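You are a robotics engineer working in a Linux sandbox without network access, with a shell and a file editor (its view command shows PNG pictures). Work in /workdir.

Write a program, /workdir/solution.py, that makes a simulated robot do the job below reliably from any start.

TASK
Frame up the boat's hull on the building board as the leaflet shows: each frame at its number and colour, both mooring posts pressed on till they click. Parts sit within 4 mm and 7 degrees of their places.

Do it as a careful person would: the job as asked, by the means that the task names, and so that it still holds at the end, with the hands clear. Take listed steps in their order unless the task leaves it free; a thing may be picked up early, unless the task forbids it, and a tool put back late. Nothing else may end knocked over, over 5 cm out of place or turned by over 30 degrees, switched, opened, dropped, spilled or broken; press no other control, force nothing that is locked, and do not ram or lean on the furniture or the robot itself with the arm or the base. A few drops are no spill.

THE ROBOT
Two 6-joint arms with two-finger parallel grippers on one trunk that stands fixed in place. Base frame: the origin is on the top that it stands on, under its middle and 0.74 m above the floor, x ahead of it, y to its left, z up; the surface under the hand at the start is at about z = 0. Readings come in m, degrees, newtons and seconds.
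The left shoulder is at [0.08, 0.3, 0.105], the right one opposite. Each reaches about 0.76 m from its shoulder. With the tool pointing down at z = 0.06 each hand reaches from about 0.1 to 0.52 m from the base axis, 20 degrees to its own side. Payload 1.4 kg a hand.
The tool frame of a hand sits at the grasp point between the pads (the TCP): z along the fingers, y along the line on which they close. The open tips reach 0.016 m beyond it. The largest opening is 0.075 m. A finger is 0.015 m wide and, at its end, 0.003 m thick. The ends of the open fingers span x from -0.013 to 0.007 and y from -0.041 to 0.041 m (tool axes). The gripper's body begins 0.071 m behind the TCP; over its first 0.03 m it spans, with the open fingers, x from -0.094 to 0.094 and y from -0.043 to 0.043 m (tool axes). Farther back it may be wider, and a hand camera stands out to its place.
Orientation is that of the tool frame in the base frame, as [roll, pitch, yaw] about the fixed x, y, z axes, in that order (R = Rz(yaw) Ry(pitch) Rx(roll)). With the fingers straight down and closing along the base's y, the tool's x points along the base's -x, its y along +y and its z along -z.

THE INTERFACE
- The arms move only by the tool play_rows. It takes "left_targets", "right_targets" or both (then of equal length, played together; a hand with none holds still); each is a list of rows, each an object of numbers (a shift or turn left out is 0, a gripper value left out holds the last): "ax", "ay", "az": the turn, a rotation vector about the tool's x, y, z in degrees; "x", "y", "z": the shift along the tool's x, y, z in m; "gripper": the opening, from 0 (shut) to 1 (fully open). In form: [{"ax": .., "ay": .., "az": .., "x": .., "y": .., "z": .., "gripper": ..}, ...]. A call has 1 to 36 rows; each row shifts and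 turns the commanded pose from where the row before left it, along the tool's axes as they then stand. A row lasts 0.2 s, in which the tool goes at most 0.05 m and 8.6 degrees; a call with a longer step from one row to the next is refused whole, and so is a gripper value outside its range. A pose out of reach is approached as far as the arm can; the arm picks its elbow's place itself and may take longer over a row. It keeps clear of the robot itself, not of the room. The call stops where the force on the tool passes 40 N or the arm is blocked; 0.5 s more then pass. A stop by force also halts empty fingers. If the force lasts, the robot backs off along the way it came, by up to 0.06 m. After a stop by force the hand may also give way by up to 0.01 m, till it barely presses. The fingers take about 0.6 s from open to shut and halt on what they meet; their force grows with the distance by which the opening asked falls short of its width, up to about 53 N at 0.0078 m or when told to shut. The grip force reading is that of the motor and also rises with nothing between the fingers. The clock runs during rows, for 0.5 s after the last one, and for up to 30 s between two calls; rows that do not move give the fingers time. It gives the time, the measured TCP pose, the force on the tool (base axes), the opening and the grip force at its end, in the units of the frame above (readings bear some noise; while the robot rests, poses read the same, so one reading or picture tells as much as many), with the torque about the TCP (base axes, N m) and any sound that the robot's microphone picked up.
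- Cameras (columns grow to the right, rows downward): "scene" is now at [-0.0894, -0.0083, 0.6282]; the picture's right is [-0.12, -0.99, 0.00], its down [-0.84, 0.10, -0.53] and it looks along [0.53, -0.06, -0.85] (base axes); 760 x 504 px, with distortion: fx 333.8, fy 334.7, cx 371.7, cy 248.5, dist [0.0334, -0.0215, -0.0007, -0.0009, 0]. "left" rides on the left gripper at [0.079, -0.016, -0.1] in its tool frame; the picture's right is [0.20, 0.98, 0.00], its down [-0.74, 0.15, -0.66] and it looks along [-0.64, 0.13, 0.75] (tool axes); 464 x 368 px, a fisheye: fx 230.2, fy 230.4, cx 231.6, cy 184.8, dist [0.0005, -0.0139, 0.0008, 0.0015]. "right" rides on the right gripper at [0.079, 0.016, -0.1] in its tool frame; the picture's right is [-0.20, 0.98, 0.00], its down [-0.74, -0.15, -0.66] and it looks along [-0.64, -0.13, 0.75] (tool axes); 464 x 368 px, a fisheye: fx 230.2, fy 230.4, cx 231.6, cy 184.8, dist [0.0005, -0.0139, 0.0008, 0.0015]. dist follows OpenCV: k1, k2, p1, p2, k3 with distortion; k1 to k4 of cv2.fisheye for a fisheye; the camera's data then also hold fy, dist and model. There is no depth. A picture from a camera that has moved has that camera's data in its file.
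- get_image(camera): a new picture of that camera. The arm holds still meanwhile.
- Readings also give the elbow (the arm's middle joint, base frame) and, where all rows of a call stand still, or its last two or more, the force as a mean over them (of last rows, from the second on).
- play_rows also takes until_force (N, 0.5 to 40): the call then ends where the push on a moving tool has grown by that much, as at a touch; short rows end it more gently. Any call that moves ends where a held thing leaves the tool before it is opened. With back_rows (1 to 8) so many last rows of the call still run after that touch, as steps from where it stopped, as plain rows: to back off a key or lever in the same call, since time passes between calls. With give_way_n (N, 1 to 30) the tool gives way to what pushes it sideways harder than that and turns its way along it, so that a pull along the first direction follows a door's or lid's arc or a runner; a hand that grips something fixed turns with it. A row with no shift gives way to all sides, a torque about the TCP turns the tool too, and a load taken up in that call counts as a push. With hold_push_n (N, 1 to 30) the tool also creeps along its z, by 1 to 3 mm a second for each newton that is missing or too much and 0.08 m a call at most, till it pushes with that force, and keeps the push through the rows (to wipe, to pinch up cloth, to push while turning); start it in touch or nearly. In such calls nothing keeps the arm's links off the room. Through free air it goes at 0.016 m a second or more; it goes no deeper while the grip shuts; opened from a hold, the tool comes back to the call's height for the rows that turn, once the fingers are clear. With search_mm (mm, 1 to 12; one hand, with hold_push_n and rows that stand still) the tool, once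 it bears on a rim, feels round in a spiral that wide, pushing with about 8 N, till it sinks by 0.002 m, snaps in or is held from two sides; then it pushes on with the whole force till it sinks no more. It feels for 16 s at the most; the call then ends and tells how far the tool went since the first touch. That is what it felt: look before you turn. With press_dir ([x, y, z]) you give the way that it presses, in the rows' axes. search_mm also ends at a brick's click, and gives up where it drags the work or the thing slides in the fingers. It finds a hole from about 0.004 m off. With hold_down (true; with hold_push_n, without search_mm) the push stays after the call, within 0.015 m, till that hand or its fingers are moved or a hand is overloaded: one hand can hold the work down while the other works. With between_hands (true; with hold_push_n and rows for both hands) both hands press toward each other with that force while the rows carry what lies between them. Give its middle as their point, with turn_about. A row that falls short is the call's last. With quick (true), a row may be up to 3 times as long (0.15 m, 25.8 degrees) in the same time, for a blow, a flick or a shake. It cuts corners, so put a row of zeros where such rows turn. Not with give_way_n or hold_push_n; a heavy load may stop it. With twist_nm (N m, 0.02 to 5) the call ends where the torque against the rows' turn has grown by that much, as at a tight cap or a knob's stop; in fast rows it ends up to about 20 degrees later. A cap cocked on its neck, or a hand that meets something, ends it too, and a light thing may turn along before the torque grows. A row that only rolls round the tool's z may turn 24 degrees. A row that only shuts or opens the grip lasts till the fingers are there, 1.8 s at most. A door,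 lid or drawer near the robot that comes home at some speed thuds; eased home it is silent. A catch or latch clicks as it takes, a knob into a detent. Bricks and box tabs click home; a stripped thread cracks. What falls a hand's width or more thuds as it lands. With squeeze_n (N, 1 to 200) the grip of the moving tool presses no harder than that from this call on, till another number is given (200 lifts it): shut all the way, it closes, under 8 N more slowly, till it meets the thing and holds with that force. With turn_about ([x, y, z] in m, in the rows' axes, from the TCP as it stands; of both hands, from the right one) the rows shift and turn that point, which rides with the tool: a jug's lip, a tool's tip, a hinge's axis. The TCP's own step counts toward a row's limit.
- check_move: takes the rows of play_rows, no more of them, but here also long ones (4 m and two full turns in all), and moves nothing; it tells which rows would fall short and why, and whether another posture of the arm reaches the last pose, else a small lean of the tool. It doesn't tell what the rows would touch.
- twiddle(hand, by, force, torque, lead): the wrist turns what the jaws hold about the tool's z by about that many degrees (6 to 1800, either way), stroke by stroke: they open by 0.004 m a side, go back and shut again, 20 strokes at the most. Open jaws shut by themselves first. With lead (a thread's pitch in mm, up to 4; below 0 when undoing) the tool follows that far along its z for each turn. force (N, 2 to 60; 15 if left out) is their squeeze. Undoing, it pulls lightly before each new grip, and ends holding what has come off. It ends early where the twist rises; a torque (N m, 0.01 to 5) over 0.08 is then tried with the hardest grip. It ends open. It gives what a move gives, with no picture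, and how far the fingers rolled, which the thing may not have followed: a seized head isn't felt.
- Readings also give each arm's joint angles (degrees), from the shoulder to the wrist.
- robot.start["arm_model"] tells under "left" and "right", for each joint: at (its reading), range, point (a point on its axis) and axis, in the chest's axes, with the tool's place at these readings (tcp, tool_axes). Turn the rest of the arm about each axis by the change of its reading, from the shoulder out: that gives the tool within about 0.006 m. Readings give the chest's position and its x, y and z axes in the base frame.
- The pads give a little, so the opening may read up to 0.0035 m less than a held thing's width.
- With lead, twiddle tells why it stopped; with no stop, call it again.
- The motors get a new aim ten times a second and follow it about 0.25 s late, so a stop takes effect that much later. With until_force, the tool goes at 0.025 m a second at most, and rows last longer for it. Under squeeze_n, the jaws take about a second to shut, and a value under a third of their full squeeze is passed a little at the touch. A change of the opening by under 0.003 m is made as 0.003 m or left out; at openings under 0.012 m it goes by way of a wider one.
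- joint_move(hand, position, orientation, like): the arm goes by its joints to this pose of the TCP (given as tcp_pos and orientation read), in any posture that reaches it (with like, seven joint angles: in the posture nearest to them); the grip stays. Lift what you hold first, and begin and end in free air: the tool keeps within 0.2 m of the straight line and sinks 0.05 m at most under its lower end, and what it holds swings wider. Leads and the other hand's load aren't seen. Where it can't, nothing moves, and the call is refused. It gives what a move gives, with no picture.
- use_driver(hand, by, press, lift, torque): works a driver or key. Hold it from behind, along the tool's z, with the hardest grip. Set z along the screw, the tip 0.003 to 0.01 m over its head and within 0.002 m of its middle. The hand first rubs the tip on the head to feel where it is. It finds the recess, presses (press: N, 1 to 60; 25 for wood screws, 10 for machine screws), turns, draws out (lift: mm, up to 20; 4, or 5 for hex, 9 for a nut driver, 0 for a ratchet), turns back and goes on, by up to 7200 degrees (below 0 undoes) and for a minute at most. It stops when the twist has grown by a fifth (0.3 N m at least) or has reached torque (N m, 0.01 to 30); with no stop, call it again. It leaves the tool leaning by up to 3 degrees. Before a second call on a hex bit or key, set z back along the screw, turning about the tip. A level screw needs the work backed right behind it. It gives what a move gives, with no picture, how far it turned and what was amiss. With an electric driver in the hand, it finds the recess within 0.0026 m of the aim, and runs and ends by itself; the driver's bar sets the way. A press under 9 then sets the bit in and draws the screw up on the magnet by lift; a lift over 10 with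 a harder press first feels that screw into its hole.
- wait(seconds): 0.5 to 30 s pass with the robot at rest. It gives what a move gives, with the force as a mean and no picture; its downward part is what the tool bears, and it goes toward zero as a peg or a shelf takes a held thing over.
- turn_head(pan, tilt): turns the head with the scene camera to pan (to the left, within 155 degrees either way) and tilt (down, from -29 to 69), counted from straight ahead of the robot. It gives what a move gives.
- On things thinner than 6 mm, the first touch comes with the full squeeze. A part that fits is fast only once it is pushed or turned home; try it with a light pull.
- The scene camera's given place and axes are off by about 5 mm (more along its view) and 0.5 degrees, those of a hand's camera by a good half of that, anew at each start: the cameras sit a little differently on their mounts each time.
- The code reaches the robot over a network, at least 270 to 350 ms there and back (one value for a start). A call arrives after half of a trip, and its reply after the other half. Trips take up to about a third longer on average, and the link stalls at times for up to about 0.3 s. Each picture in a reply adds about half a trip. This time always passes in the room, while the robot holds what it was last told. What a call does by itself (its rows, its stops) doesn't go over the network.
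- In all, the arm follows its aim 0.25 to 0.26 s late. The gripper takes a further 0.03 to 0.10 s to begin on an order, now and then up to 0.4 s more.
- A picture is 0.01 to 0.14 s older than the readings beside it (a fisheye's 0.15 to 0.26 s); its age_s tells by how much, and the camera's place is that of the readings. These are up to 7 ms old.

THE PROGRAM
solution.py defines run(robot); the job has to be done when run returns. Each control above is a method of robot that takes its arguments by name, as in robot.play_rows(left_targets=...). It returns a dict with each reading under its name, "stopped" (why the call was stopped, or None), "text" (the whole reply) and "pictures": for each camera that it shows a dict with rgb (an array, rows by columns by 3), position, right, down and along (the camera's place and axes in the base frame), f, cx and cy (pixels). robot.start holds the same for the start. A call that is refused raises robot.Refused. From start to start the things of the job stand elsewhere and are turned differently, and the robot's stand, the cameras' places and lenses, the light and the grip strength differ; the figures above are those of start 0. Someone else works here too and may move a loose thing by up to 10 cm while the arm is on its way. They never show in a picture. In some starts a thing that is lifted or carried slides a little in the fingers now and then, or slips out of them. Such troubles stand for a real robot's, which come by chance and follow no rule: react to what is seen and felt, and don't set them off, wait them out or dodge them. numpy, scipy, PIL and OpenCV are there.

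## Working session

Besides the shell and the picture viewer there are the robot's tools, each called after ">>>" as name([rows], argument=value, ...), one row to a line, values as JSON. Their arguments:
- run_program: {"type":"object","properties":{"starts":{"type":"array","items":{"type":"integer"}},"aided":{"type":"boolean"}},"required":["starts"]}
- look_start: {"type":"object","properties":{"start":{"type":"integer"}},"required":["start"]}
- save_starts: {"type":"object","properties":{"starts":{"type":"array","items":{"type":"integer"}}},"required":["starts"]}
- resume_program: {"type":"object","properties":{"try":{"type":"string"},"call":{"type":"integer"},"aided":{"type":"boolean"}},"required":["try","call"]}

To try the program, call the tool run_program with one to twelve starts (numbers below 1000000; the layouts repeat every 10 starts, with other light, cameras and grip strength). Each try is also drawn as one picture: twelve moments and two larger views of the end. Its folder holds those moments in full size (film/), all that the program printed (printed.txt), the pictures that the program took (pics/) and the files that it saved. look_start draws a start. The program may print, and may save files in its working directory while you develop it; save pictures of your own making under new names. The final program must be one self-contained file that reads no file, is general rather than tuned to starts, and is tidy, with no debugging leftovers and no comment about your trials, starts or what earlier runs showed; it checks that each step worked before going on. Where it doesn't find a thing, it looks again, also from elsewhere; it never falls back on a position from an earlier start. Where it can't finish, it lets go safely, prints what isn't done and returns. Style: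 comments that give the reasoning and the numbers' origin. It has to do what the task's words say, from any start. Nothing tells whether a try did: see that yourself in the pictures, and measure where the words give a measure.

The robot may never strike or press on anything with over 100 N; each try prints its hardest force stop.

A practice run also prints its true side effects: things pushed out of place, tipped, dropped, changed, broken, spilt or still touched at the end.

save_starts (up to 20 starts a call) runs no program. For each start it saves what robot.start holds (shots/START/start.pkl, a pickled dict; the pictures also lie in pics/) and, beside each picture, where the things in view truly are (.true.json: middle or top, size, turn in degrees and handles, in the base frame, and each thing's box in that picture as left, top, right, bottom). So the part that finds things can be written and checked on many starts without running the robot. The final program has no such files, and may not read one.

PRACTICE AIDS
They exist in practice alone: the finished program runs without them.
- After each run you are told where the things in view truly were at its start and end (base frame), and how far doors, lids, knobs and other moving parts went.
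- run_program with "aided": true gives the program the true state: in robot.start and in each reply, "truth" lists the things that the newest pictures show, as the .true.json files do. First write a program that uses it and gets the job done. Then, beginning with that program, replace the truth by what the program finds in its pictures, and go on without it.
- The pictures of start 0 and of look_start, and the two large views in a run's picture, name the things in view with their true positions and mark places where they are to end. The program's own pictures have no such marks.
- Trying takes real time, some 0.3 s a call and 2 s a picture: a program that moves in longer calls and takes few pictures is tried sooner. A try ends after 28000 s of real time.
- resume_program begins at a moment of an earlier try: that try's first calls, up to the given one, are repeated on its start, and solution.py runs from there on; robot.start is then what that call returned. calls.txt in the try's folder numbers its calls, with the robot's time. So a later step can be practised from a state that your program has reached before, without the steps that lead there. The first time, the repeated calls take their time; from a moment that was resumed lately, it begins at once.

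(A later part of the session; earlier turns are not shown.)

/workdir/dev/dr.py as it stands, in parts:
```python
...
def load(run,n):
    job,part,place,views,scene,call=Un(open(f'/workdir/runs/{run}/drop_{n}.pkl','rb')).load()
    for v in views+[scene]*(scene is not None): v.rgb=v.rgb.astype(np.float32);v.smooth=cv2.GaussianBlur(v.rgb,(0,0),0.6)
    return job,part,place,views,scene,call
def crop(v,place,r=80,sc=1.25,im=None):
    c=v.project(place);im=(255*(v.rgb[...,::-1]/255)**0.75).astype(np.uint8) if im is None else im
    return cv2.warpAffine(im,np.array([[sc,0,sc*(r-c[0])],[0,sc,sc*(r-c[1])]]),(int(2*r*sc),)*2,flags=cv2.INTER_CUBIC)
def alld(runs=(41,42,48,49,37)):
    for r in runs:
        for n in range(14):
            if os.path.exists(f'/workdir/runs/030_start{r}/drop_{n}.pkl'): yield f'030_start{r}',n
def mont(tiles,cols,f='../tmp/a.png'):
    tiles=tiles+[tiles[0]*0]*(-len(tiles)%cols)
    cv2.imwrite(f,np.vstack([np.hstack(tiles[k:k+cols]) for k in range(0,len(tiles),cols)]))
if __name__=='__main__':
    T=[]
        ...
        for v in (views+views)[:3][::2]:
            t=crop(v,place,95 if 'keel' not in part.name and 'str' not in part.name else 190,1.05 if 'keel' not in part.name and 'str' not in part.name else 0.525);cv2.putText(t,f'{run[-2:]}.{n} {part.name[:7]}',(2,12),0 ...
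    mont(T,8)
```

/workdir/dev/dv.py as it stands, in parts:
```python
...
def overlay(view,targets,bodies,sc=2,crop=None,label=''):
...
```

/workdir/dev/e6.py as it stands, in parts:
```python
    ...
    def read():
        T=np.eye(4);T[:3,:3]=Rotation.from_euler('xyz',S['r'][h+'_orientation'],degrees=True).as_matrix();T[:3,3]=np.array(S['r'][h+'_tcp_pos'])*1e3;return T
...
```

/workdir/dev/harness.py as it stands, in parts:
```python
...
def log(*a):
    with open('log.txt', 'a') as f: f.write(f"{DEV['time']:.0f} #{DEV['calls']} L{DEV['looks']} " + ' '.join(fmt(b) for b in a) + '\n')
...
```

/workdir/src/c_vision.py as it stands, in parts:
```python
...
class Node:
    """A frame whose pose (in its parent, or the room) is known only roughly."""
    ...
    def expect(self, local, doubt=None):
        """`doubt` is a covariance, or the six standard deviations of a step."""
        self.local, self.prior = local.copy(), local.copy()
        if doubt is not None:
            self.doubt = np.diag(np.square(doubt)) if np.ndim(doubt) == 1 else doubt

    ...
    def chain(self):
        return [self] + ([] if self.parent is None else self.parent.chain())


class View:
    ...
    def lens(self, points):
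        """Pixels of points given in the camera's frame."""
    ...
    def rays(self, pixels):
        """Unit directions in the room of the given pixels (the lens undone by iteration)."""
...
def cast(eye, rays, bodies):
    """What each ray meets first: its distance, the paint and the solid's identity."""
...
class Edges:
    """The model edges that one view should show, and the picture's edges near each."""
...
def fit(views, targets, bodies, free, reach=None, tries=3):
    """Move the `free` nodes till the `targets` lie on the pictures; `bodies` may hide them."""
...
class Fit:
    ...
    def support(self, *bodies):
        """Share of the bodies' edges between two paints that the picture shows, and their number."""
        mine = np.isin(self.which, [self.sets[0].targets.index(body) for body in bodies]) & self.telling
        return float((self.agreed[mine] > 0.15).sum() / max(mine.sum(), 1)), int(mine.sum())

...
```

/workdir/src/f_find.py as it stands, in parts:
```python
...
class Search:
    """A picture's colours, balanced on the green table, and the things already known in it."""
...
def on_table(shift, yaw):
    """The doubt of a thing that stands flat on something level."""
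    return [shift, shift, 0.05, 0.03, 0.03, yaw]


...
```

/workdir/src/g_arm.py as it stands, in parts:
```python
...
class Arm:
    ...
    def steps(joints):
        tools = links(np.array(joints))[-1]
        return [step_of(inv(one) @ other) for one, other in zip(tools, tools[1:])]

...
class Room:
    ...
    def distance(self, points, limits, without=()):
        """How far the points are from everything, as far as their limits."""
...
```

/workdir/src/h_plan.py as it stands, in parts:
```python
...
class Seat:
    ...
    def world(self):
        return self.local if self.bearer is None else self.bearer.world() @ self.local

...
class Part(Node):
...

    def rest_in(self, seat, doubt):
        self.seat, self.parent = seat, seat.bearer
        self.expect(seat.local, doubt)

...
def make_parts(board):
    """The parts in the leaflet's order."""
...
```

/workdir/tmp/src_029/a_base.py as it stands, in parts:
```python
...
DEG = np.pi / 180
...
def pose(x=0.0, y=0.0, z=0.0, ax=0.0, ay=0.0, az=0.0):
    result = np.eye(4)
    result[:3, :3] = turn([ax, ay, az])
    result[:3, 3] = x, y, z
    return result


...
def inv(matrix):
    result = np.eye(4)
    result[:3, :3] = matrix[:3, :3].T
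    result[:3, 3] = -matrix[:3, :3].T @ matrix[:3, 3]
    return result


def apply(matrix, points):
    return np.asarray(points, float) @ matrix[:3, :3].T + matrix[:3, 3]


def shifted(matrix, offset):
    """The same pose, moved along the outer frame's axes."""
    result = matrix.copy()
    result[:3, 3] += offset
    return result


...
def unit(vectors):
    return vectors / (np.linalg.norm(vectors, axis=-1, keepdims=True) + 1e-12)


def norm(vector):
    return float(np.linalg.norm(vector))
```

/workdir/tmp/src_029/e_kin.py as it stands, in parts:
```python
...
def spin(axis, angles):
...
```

View /workdir/tmp/a.png

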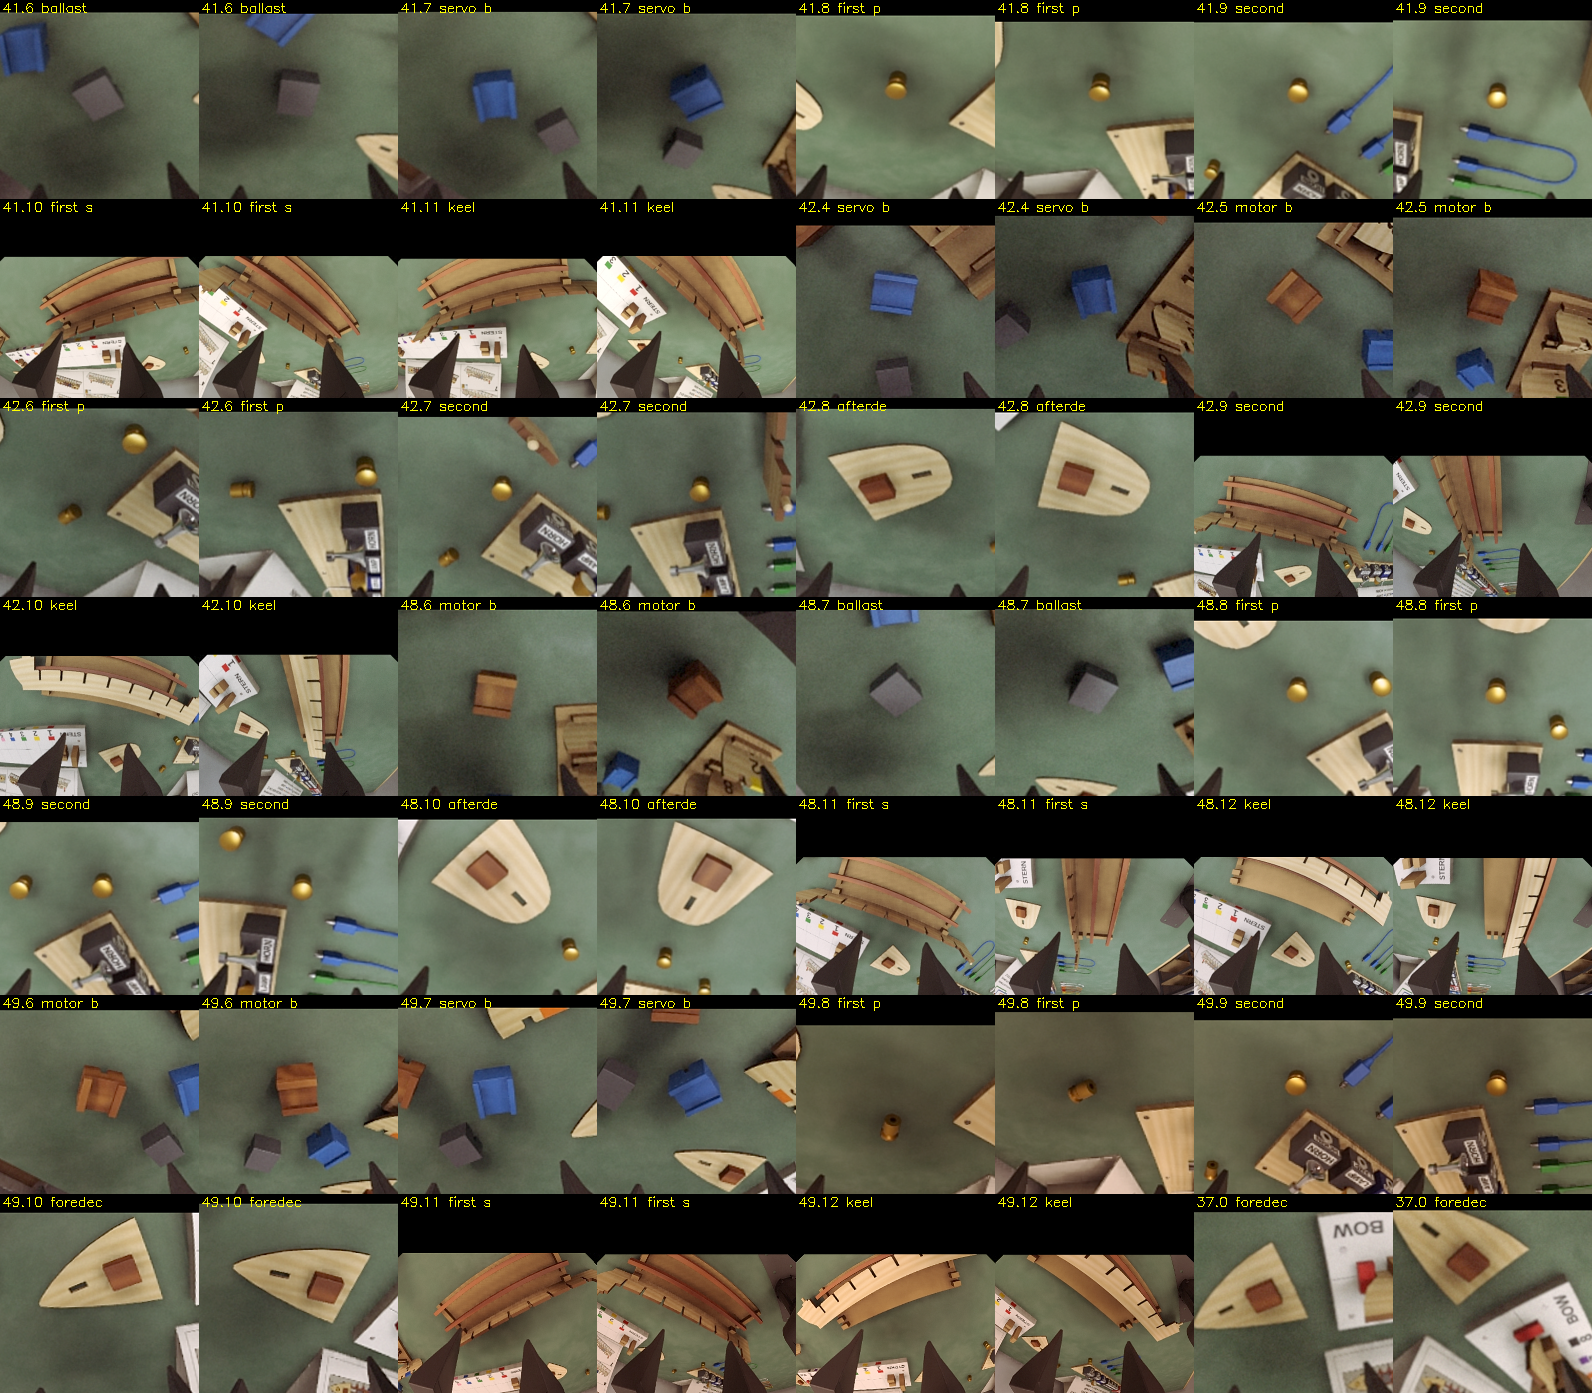

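```bash
cd /workdir; cat dev/dv.py | head -40; cat >> src/f_find.py <<'E'


def skin(shape):
    """Points on a shape as seen along each axis, with that axis times their share of the area, and their paints."""
    extent, rows = shape.high - shape.low, []
    counts = np.ceil(extent / np.sqrt(extent.prod() / extent.min() / 120)).astype(int)
    for axis, sign in itertools.product(range(3), (1, -1)):
        cells = np.where(np.arange(3) == axis, 1, counts)
        grid = (np.stack(np.indices(cells), -1).reshape(-1, 3) + 0.5) / cells * extent + shape.low
        eye = shape.corners.mean(0) + sign * 1e4 * np.eye(3)[axis]
        depth, paints, owners = cast(eye, unit(grid - eye), [Node(np.eye(4), shape=shape)])
        area = sign * np.eye(3)[axis] * extent.prod() / extent[axis] / cells.prod()
        rows += [(eye + ray * far, area, paint) for ray, far, paint, met in zip(unit(grid - eye), depth, paints, owners) if met]
    return map(np.array, zip(*rows))


class Hunt:
    """Finds a fallen part, however it lies, in a few close views.

    A pose gains for each pixel whose colour it explains better than the known things do."""

    def __init__(self, views, part, bodies):
        self.views, self.part, self.bodies, self.layers = views, part, bodies, []
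        self.points, self.areas, paints = skin(part.shape)
        own, self.paints = np.unique(paints, return_inverse=True)
        self.areas *= np.bincount(self.paints)[self.paints, None] ** -0.3  # small patches tell much
        for view in views:
            search = Search(view)
            depth, paint, _ = (column.reshape(search.taken.shape) for column in
                               cast(search.eye, search.rays.reshape(-1, 3), bodies + view.fingers))
            explained = np.max([search.maps[k] * cv2.dilate((paint == k).astype(np.uint8), np.ones((5, 5)))
                                for k in np.unique(paint)], 0)
            self.layers.append((depth, np.log((search.maps[own] + 0.1) / (explained + 0.1))))

    def gain(self, poses):
        total = 0
        for view, (depth, gains) in zip(self.views, self.layers):
            seen = (inv(view.node.world()) @ poses).astype(np.float32)
            back = seen[:, :3, :3].transpose(0, 2, 1)
            points = self.points.astype(np.float32) @ back + seen[:, None, :3, 3]
            far = np.sqrt(np.einsum("nki,nki->nk", points, points))
            size = -np.einsum("nki,nki->nk", self.areas.astype(np.float32) @ back, points) / far
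            x, y = np.moveaxis(np.rint(view.lens(points)).astype(int).clip(0, view.size - 1), -1, 0)
            total += (gains[self.paints, y, x] * size.clip(0) * (far < depth[y, x] + 3)).sum(1)
        return total

    def guesses(self, place, count=3000):
        """The likeliest few poses about a place.  Each of many random ones climbs by ever smaller random steps."""
        part, rng = self.part, np.random.default_rng(0)
        centring = pose(*part.middle)

        def random_turns(count, angle):
            result = np.tile(np.eye(4), (count, 1, 1))
            result[:, :3, :3] = Rotation.from_rotvec(rng.normal(size=(count, 3)) * angle, degrees=True).as_matrix()
            return result

        yaws = spin(2, rng.uniform(0, 360, count))
        last = shifted(part.world(), -part.world()[:3, 3])
        poses = np.vstack([random_turns(count, 7) @ last, random_turns(count, 40) @ last, yaws @ random_turns(count, 90),
                           yaws @ np.array(part.faces)[rng.integers(len(part.faces), size=count)]])
        lowest = ((part.shape.corners - part.middle) @ poses[:, 2, :3].T).min(0)
        poses[:, :2, 3] = place[:2] + rng.normal(size=(len(poses), 2)) * rng.uniform(8, 50, (len(poses), 1))
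        poses[:, 2, 3] = rng.uniform(0, 1, len(poses)) ** 2 * place[2] - lowest
        gains = np.concatenate([self.gain(some @ inv(centring)) for some in np.split(poses, 8)])
        for size, kept in zip(np.geomspace(8, 1, 16), np.geomspace(250, 40, 16).astype(int)):
            best = np.argsort(-gains)[:kept]
            poses, gains = poses[best], gains[best]
            tries = np.repeat(poses[:, None], 12, 1)
            sizes = size * rng.uniform(0.3, 1, (kept * 11, 1))
            tries[:, 1:] = tries[:, 1:] @ random_turns(kept * 11, sizes * 70 / norm(part.middle - part.shape.low)).reshape(kept, 11, 4, 4)
            tries[:, 1:, :3, 3] += (rng.normal(size=(kept * 11, 3)) * sizes).reshape(kept, 11, 3)
            table = self.gain(tries.reshape(-1, 4, 4) @ inv(centring)).reshape(kept, 12)
            poses, gains = tries[np.arange(kept), table.argmax(1)], table.max(1)
        chosen = []
        for found in poses[np.argsort(-gains)] @ inv(centring):
            if all(part.distance_between(found, other) > 6 for other in chosen):
                chosen.append(found)
        return chosen[:5]
E
python3 - <<'E'
f='/workdir/src/h_plan.py';s=open(f).read()
s=s.replace('''    def rest_in(self, seat, doubt):''','''    def distance_between(self, one, other):
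        """How far the part's corners are, at most, from one pose to the other."""
        corners = apply(one, self.shape.corners)
        return min(np.linalg.norm(apply(other @ way, self.shape.corners) - corners, axis=1).max() for way in self.ways)

    def rest_in(self, seat, doubt):''')
open(f,'w').write(s)
E
cd dev; cat > h1.py <<'E'
from dr import *
import time
def draw(v,part,bodies,col=(0,255,0),im=None):
    im=(255*(v.rgb[...,::-1]/255)**0.75).astype(np.uint8) if im is None else im
    e=Edges(v,[part],bodies+[part],0,3.0)
    for p in e.pixel: cv2.circle(im,tuple(np.round(p*16).astype(int)),8,col,-1,cv2.LINE_AA,4)
    return im
def prep(run,n):
    job,part,place,views,scene,call=load(run,n)
    # later drops: put the earlier fallen parts where they were found
    for k in range(n):
        f=f'../tmp/hunt_{run}_{k}.pkl'
        if os.path.exists(f):
            name,P=pickle.load(open(f,'rb'));q=next(p for p in make_parts(job.board) if p.name==name);q.local=P;job.room.bodies.append(q)
    return job,part,place,views,scene
if __name__=='__main__':
  T=[]
  for run,n in alld([int(a) for a in sys.argv[2].split(',')]):
    job,part,place,views,scene=prep(run,n)
    if ('frame' in part.name)!=(sys.argv[1]=='f'): continue
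    t0=time.time();B=job.room.bodies;tools=[v.node.parent for v in views]
    near=[b for b in B if b.shape.distance(apply(inv(b.world()),place[None]),np.array([120.]))[0]<120]
    if near:
        roots=list(dict.fromkeys(b.chain()[-1] for b in near if b.chain()[-1] is not job.board))
        for r in roots: r.expect(r.local,on_table(4,2.5))
        fit(views,near,B,tools+roots)
    t1=time.time();h=Hunt(views,part,B);G=h.guesses(place);t2=time.time();R=[]
    for t in tools: t.expect(t.local,[1,1,1,.3,.3,.3])
    for g in G:
        for t in tools: t.local=t.prior
        part.expect(g,[3,3,3]+[200/norm(part.middle-part.shape.low)]*3);g0=h.gain(g[None])[0]
        r=fit(views,[part],B+[part],[part]+tools,7);R.append((g0,h.gain(part.local[None])[0],*r.support(part),r.agreed.sum(),part.local))
    best=max(R,key=lambda r:r[1]*r[2]);part.local=best[-1];pickle.dump((part.name,part.local),open(f'../tmp/hunt_{run}_{n}.pkl','wb'))
    print(run[-2:],n,part.name,f'{t1-t0:.0f} {t2-t1:.0f} {time.time()-t2:.0f}s',apply(part.local,part.middle),'tilt %.0f'%(np.arccos(part.local[2,2])/DEG),' | '.join('%d %d %.2f %d %d'%r[:5]+'*'*(r is best) for r in R[:3]+[best]*all(best is not r for r in R[:3])),flush=True)
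    for v in (views+views)[:3][::2]:
        big='keel' in part.name or 'str' in part.name
        t=crop(v,place,190 if big else 80,0.525 if big else 1.25,draw(v,part,B));t=cv2.resize(t,(200,200));cv2.putText(t,f'{run[-2:]}.{n} {part.name[:7]}',(2,12),0,0.45,(0,255,255),1);T.append(t)
  mont(T,8,f'../tmp/h{sys.argv[2][:2]}.png')
E
export OPENBLAS_NUM_THREADS=1; (python3 h1.py f 41,42 > ../tmp/o1.txt 2>&1 & python3 h1.py f 48,49 > ../tmp/o2.txt 2>&1; wait); cat ../tmp/o1.txt ../tmp/o2.txt; python3 -c "
import cv2,numpy as np;cv2.imwrite('../tmp/a.png',np.vstack([cv2.imread(f'../tmp/h{k}.png') for k in (41,48)]))"
```

```text
import sys,pickle,glob,os
os.environ['OPENBLAS_NUM_THREADS']='1'
sys.path.insert(0,'/workdir/dev')
for f in ['a_base','b_shape','c_vision','d_parts','e_kin','f_find','g_arm','h_plan']: exec(open(f'/workdir/src/{f}.py').read())
from mont import mont
np.set_printoptions(precision=2,suppress=True,linewidth=170)
def campose(pic):
    T=np.eye(4);U,_,V=np.linalg.svd(np.array([pic['right'],pic['down'],pic['along']]).T);T[:3,:3]=U@V;T[:3,3]=np.array(pic['position'])*1e3;return T
def toolpose(read,h):
    T=np.eye(4);T[:3,:3]=Rotation.from_euler('xyz',read[h+'_orientation'],degrees=True).as_matrix();T[:3,3]=np.array(read[h+'_tcp_pos'])*1e3;return T
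def bright(rgb,g=0.75): return (255*(np.clip(rgb,0,255)[...,::-1]/255.)**g).astype(np.uint8)
def overlay(view,targets,bodies,sc=2,crop=None,label=''):
    im=cv2.resize(bright(view.rgb),None,fx=sc,fy=sc,interpolation=cv2.INTER_CUBIC)
    e=Edges(view,targets,bodies,3,2.5)
    a=e.agreement(np.zeros(len(e.pixel)),1.0).max(1)
    for p,q in zip(e.pixel,a):
        cv2.circle(im,tuple(np.round(((p+0.5)*sc-0.5)*16).astype(int)),14,(0,255,0) if q>0.15 else (0,0,255),-1,cv2.LINE_AA,4)
    if crop: im=im[:int(crop*sc)]
    cv2.putText(im,label,(5,18),0,0.55,(0,255,255),2)
    return im
def ortho(view,T,xs,ys,res=0.25,grid=10,g=0.75):
    # picture of the x-y plane of frame T; x to the right, y up
    a,b=np.meshgrid(np.arange(xs[0],xs[1],res),np.arange(ys[1],ys[0],-res))
    px=view.project(apply(T,np.stack([a,b,0*a],-1)))
    im=bright(view.sample(px,view.rgb),g);im[~view.inside(px,0)]=0
    return gridded(im,xs,ys,res,grid)
def gridded(im,xs,ys,res,grid):
    o=im.copy()
    if grid:
        for x in np.arange(np.ceil(xs[0]/grid)*grid,xs[1],grid):
            k=int(round((x-xs[0])/res));cv2.line(o,(k,0),(k,o.shape[0]),(255,255,0),1)
        for y in np.arange(np.ceil(ys[0]/grid)*grid,ys[1],grid):
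            k=int(round((ys[1]-y)/res));cv2.line(o,(0,k),(o.shape[1],k),(255,255,0),1)
        im=cv2.addWeighted(im,0.75,o,0.25,0)
        for x in np.arange(np.ceil(xs[0]/grid)*grid,xs[1],grid): cv2.putText(im,'%d'%x,(int((x-xs[0])/res)-8,12),0,0.38,(255,255,255),1)
        for y in np.arange(np.ceil(ys[0]/grid)*grid,ys[1],grid): cv2.putText(im,'%d'%y,(0,int((ys[1]-y)/res)+4),0,0.38,(255,255,255),1)
    return im
XZ=pose(ax=90)   # frame whose x,y are the parent's x,z
YZ=np.array([[0,0,1,0],[1,0,0,0],[0,1,0,0],[0,0,0,1.]])
def shapefit(make,P,names,sets_fn,free,iters=3):
41 0 frame 2 0 4 0s [ 302.78 -353.14   40.19] tilt 1 784 760 0.83 345 159* | 750 764 0.82 346 157
41 1 frame 1 0 4 0s [ 268.46 -182.85   40.26] tilt 0 497 491 0.90 278 132* | 497 489 0.89 281 135 | 486 489 0.83 287 121
41 2 frame 3 1 4 0s [ 391.47 -333.12   51.2 ] tilt 1 842 807 0.86 471 214 | 812 808 0.86 474 216 | 773 807 0.86 470 215*
41 3 frame 4 1 4 0s [ 362.65 -173.04   39.79] tilt 0 1346 1286 0.96 406 227 | 1311 1283 0.97 402 225 | 1298 1282 0.97 409 228 | 1282 1300 0.96 413 226*
41 4 frame 5 0 4 0s [ 223.77 -185.06   41.02] tilt 3 954 946 0.81 373 179 | 914 966 0.81 383 168*
41 5 frame 6 1 4 0s [ 442.11 -301.96   51.32] tilt 0 1879 1848 0.87 440 210 | 1849 1848 0.87 439 207 | 1820 1852 0.87 439 208*
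42 0 frame 4 1 4 1s [ 359.31 -203.67   39.07] tilt 53 1651 1578 0.87 396 191 | 1624 1577 0.89 392 189* | 1605 1561 0.87 396 191
42 1 frame 5 0 4 1s [ 218.2  -236.42   15.19] tilt 112 3932 3759 0.79 400 152 | 3906 3747 0.79 394 149 | 3890 3750 0.80 393 150*
42 2 frame 3 1 4 1s [ 352.31 -350.51   40.46] tilt 0 769 741 0.87 357 187 | 741 739 0.88 353 188 | 710 735 0.89 356 189 | 706 737 0.89 342 187*
42 3 frame 8 1 4 0s [ 286.66 -359.48   38.44] tilt 52 460 542 0.83 204 84* | 381 292 0.59 134 32 | 326 345 0.55 241 57
48 0 frame 5 0 4 0s [116.64  70.54  40.97] tilt 0 1974 1947 0.29 129 21 | 1699 1698 0.25 104 13 | 1579 1596 0.32 97 15 | 1560 1550 0.92 449 246*
48 1 frame 3 0 4 0s [ 278.94 -167.3    40.98] tilt 1 618 565 0.85 398 180 | 601 566 0.85 407 180 | 579 565 0.85 410 178 | 546 564 0.86 395 180*
48 2 frame 4 0 4 0s [256.42  90.91  40.2 ] tilt 0 1422 1415 0.93 444 256 | 1305 1428 0.93 445 256*
48 3 frame 6 1 4 0s [ 347.74 -160.54   40.32] tilt 0 1494 1482 0.97 352 215 | 1432 1478 0.97 366 221 | 1431 1483 0.97 350 214*
48 4 frame 8 0 4 0s [ 286.01 -173.32   36.26] tilt 85 259 166 0.53 135 37 | 257 227 0.52 128 36 | 248 226 0.57 89 24*
48 5 frame 7 0 4 0s [223.86 155.65  32.8 ] tilt 74 2501 2467 0.89 378 199 | 2338 2495 0.90 377 203* | 2332 2501 0.90 384 204
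49 0 frame 7 0 4 1s [ 235.8  -163.14   39.94] tilt 1 644 647 0.94 333 197 | 641 646 0.94 332 196 | 618 651 0.94 332 198 | 543 654 0.95 333 199*
49 1 frame 6 1 4 0s [ 337.35 -340.66   16.24] tilt 119 2667 2464 0.74 377 142 | 2625 2555 0.92 400 189* | 2612 2455 0.74 384 140
49 2 frame 3 1 4 0s [ 269.87 -346.56   40.68] tilt 3 881 830 0.87 363 191 | 836 832 0.88 362 192 | 824 842 0.88 358 177*
49 3 frame 8 0 4 0s [ 224.81 -349.94   40.39] tilt 1 321 304 0.18 214 20 | 292 289 0.93 246 133 | 259 290 0.93 239 128*
49 4 frame 4 0 4 1s [ 300.04 -128.78   44.32] tilt 32 2390 2352 0.98 437 286 | 2317 2357 0.98 436 284* | 2237 2360 0.97 437 285
49 5 frame 5 0 4 0s [ 117.94 -137.71   16.64] tilt 113 3183 3036 0.77 430 148 | 3139 3053 0.80 417 143* | 3134 3064 0.77 432 147
```

View /workdir/tmp/a.png

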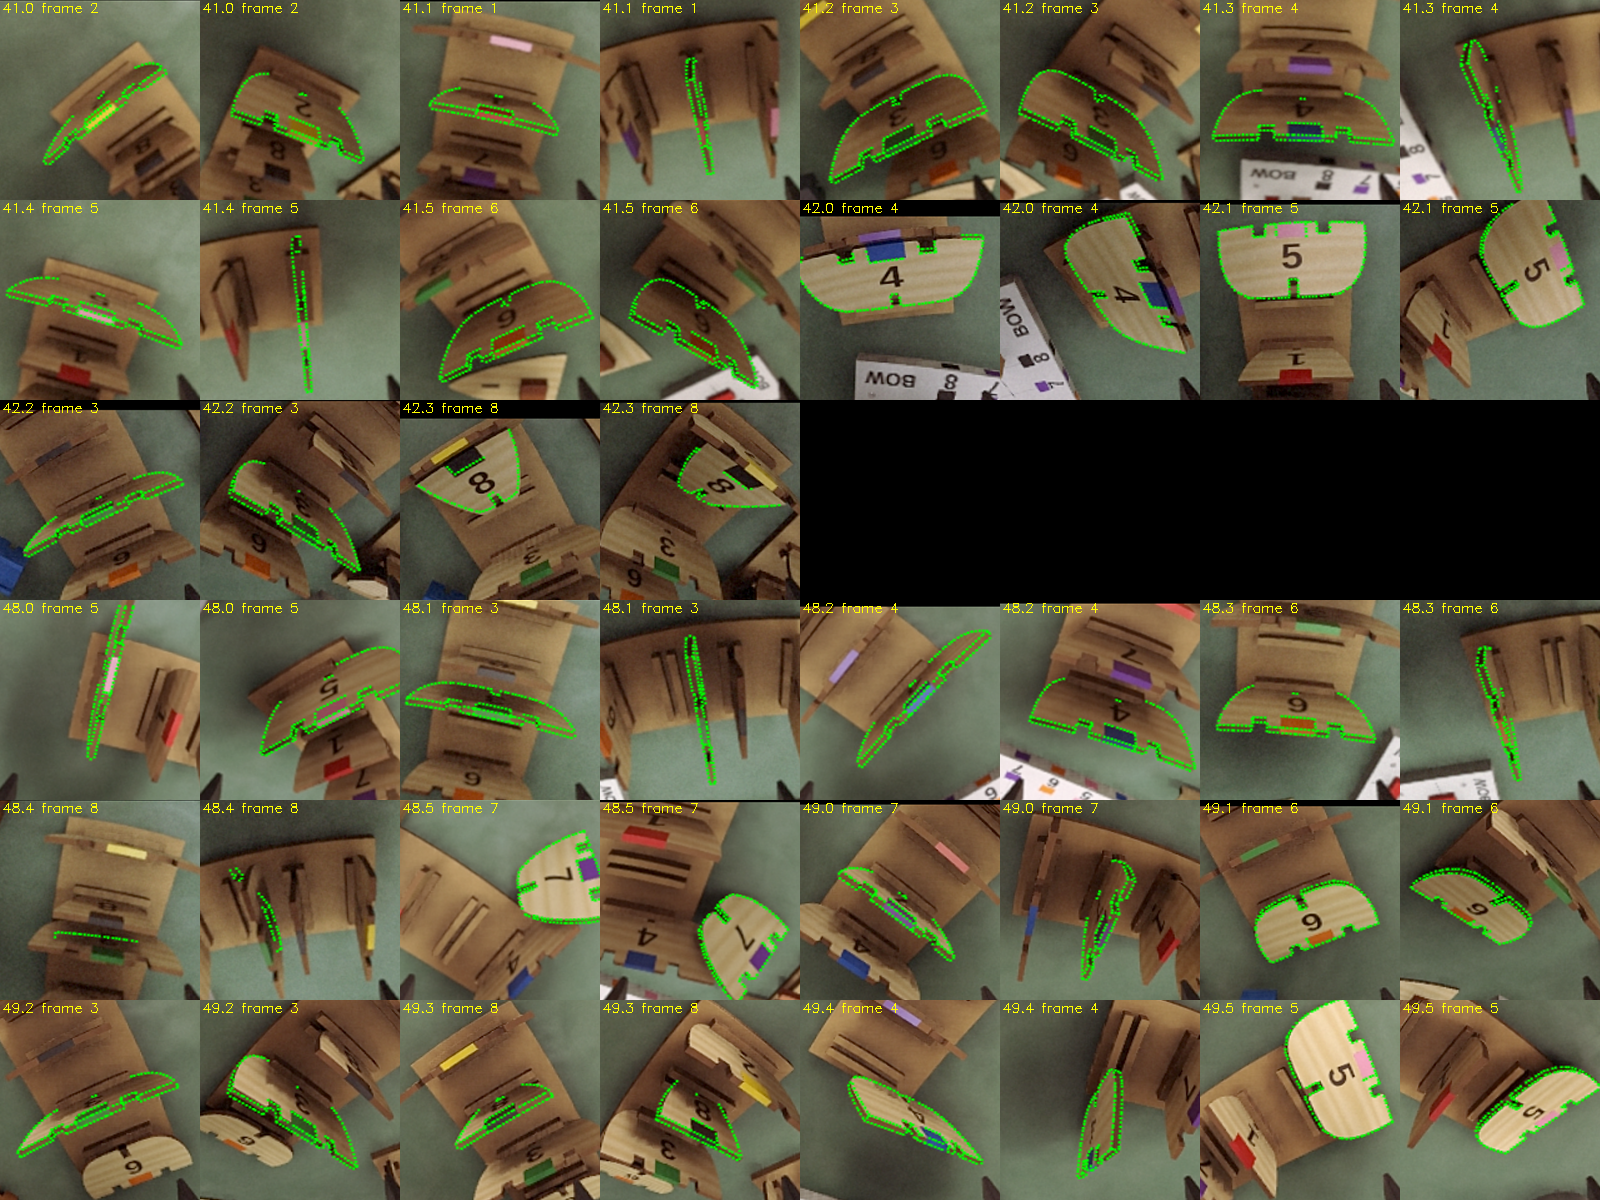

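```bash
cd /workdir/dev; export OPENBLAS_NUM_THREADS=1; (python3 h1.py o 41,42,37 > ../tmp/o1.txt 2>&1 & python3 h1.py o 48,49 > ../tmp/o2.txt 2>&1; wait); cat ../tmp/o1.txt ../tmp/o2.txt | cut -c1-140
```

```text
41 6 ballast saddle 0 7 0s [ 476.52 -464.5    10.56] tilt 0 875 836 0.89 94 57* | 870 831 0.80 98 56
41 7 servo bed 0 7 0s [ 400.51 -485.8    15.43] tilt 1 1346 1334 0.96 166 133* | 1335 1324 0.79 161 72
41 8 first post 0 7 0s [519.8  427.82  12.93] tilt 177 302 296 0.97 80 47* | 300 300 0.92 77 44 | 298 295 0.96 79 47
41 9 second post 0 6 0s [366.83 449.1   13.19] tilt 179 229 230 0.92 74 38* | 219 221 0.90 70 36 | 214 213 0.92 71 36
41 10 first stringer 0 6 1s [319.11 187.36  18.52] tilt 88 1267 1207 0.88 454 203 | 1264 1200 0.86 451 177 | 1255 1215 0.89 452 200 | 1231 1
41 11 keel 0 3 1s [351.38 216.7   48.71] tilt 0 2814 1764 0.37 786 169 | 2206 1762 0.61 707 220 | 2200 2074 0.91 877 447*
42 4 servo bed 0 7 0s [ 374.79 -450.61   14.1 ] tilt 0 1227 1225 0.98 124 109* | 1215 1203 0.91 161 99 | 1212 1226 0.96 124 111
42 5 motor bed 0 8 0s [ 265.12 -463.94   16.28] tilt 0 1224 1233 1.00 172 146*
42 6 first post 0 6 0s [570.75 457.19   7.84] tilt 94 306 302 1.00 68 45* | 298 294 0.98 66 50 | 296 291 0.82 65 28
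42 7 second post 0 6 0s [455.64 456.86  11.88] tilt 179 284 279 0.90 68 36 | 276 249 0.90 69 40 | 276 269 0.93 68 36 | 275 279 0.94 69 37*
42 8 afterdeck 0 3 0s [522.84 314.01   7.76] tilt 1 6792 6624 1.00 397 304 | 6739 6620 1.00 419 316 | 6736 6628 1.00 402 308*
42 9 second stringer 0 6 1s [288.54 289.76  12.42] tilt 86 896 873 0.93 430 203 | 885 855 0.80 403 182 | 883 922 0.96 337 160*
42 10 keel 0 3 1s [325.61 273.88  25.23] tilt 86 3158 2379 0.50 610 146 | 3092 2309 0.53 586 152 | 3014 2330 0.55 590 157 | 3001 2684 0.57 6
37 0 foredeck 0 4 1s [ 454.45 -368.61    8.01] tilt 1 5752 5686 0.97 440 324 | 5690 5682 0.97 437 325 | 5678 5635 0.97 366 274 | 5670 5689 0
48 6 motor bed 0 7 0s [ 183.36 -283.17   15.  ] tilt 0 1187 1184 0.96 116 112*
48 7 ballast saddle 0 6 0s [ 417.38 -303.19   10.69] tilt 0 706 692 0.97 97 69* | 702 683 0.85 95 65
48 8 first post 0 7 0s [429.25 575.66  16.12] tilt 177 254 270 0.88 67 38 | 245 269 0.90 73 43 | 242 225 0.60 70 25 | 241 266 0.94 70 42*
48 9 second post 0 6 0s [366.6  615.78  13.65] tilt 177 284 282 0.91 68 39 | 279 280 0.92 63 36 | 276 273 0.85 75 42 | 275 278 0.93 72 40*
48 10 afterdeck 0 3 0s [416.23 471.08   8.84] tilt 0 7042 7030 1.00 444 364*
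48 11 first stringer 0 6 1s [249.58 371.    11.86] tilt 91 780 761 0.97 436 274 | 777 761 0.95 432 213 | 769 792 0.98 253 114*
48 12 keel 0 3 1s [209.18 387.11  24.3 ] tilt 91 3255 1543 0.56 567 156* | 2853 1547 0.33 413 58 | 2047 1780 0.45 341 69
49 6 motor bed 0 7 0s [ 347.05 -484.09   15.29] tilt 1 1369 1363 0.97 133 120*
49 7 servo bed 0 7 0s [ 404.8  -419.25   14.97] tilt 0 1362 1352 1.00 136 125 | 1351 1353 1.00 122 116*
49 8 first post 0 6 0s [577.81 441.12  12.07] tilt 92 117 95 0.34 38 8 | 84 33 0.43 68 17 | 79 74 0.68 78 37 | 75 84 0.66 80 38*
49 9 second post 0 6 0s [412.37 458.68  10.98] tilt 178 279 273 0.83 71 39 | 270 269 0.84 61 33 | 269 253 0.83 52 30 | 263 259 0.89 74 41*
49 10 foredeck 0 3 0s [ 504.22 -319.96    9.02] tilt 1 6447 6374 1.00 456 372 | 6430 6382 1.00 457 374*
49 11 first stringer 0 6 1s [215.88 202.44  20.22] tilt 92 1375 1336 0.85 453 246 | 1335 1339 0.74 459 194 | 1332 1280 0.96 464 277 | 1313 1
49 12 keel 0 3 1s [178.06 219.09  32.07] tilt 90 3953 3050 0.48 729 136 | 3873 3281 0.66 745 211* | 3605 3486 0.62 754 182
```

```bash
cd /workdir/dev; cat > h2.py <<'E'
from h1 import *
T=[]
for run,n in (('030_start42',10),('030_start49',12)):
    job,part,place,views,scene=prep(run,n);part.local=pickle.load(open(f'../tmp/hunt_{run}_{n}.pkl','rb'))[1]
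    for v in views[:2]: T.append(overlay(v,[part],job.room.bodies+[part],1.6,260))
mont(T,2)
E
python3 h2.py
```

```text
(no output)
```

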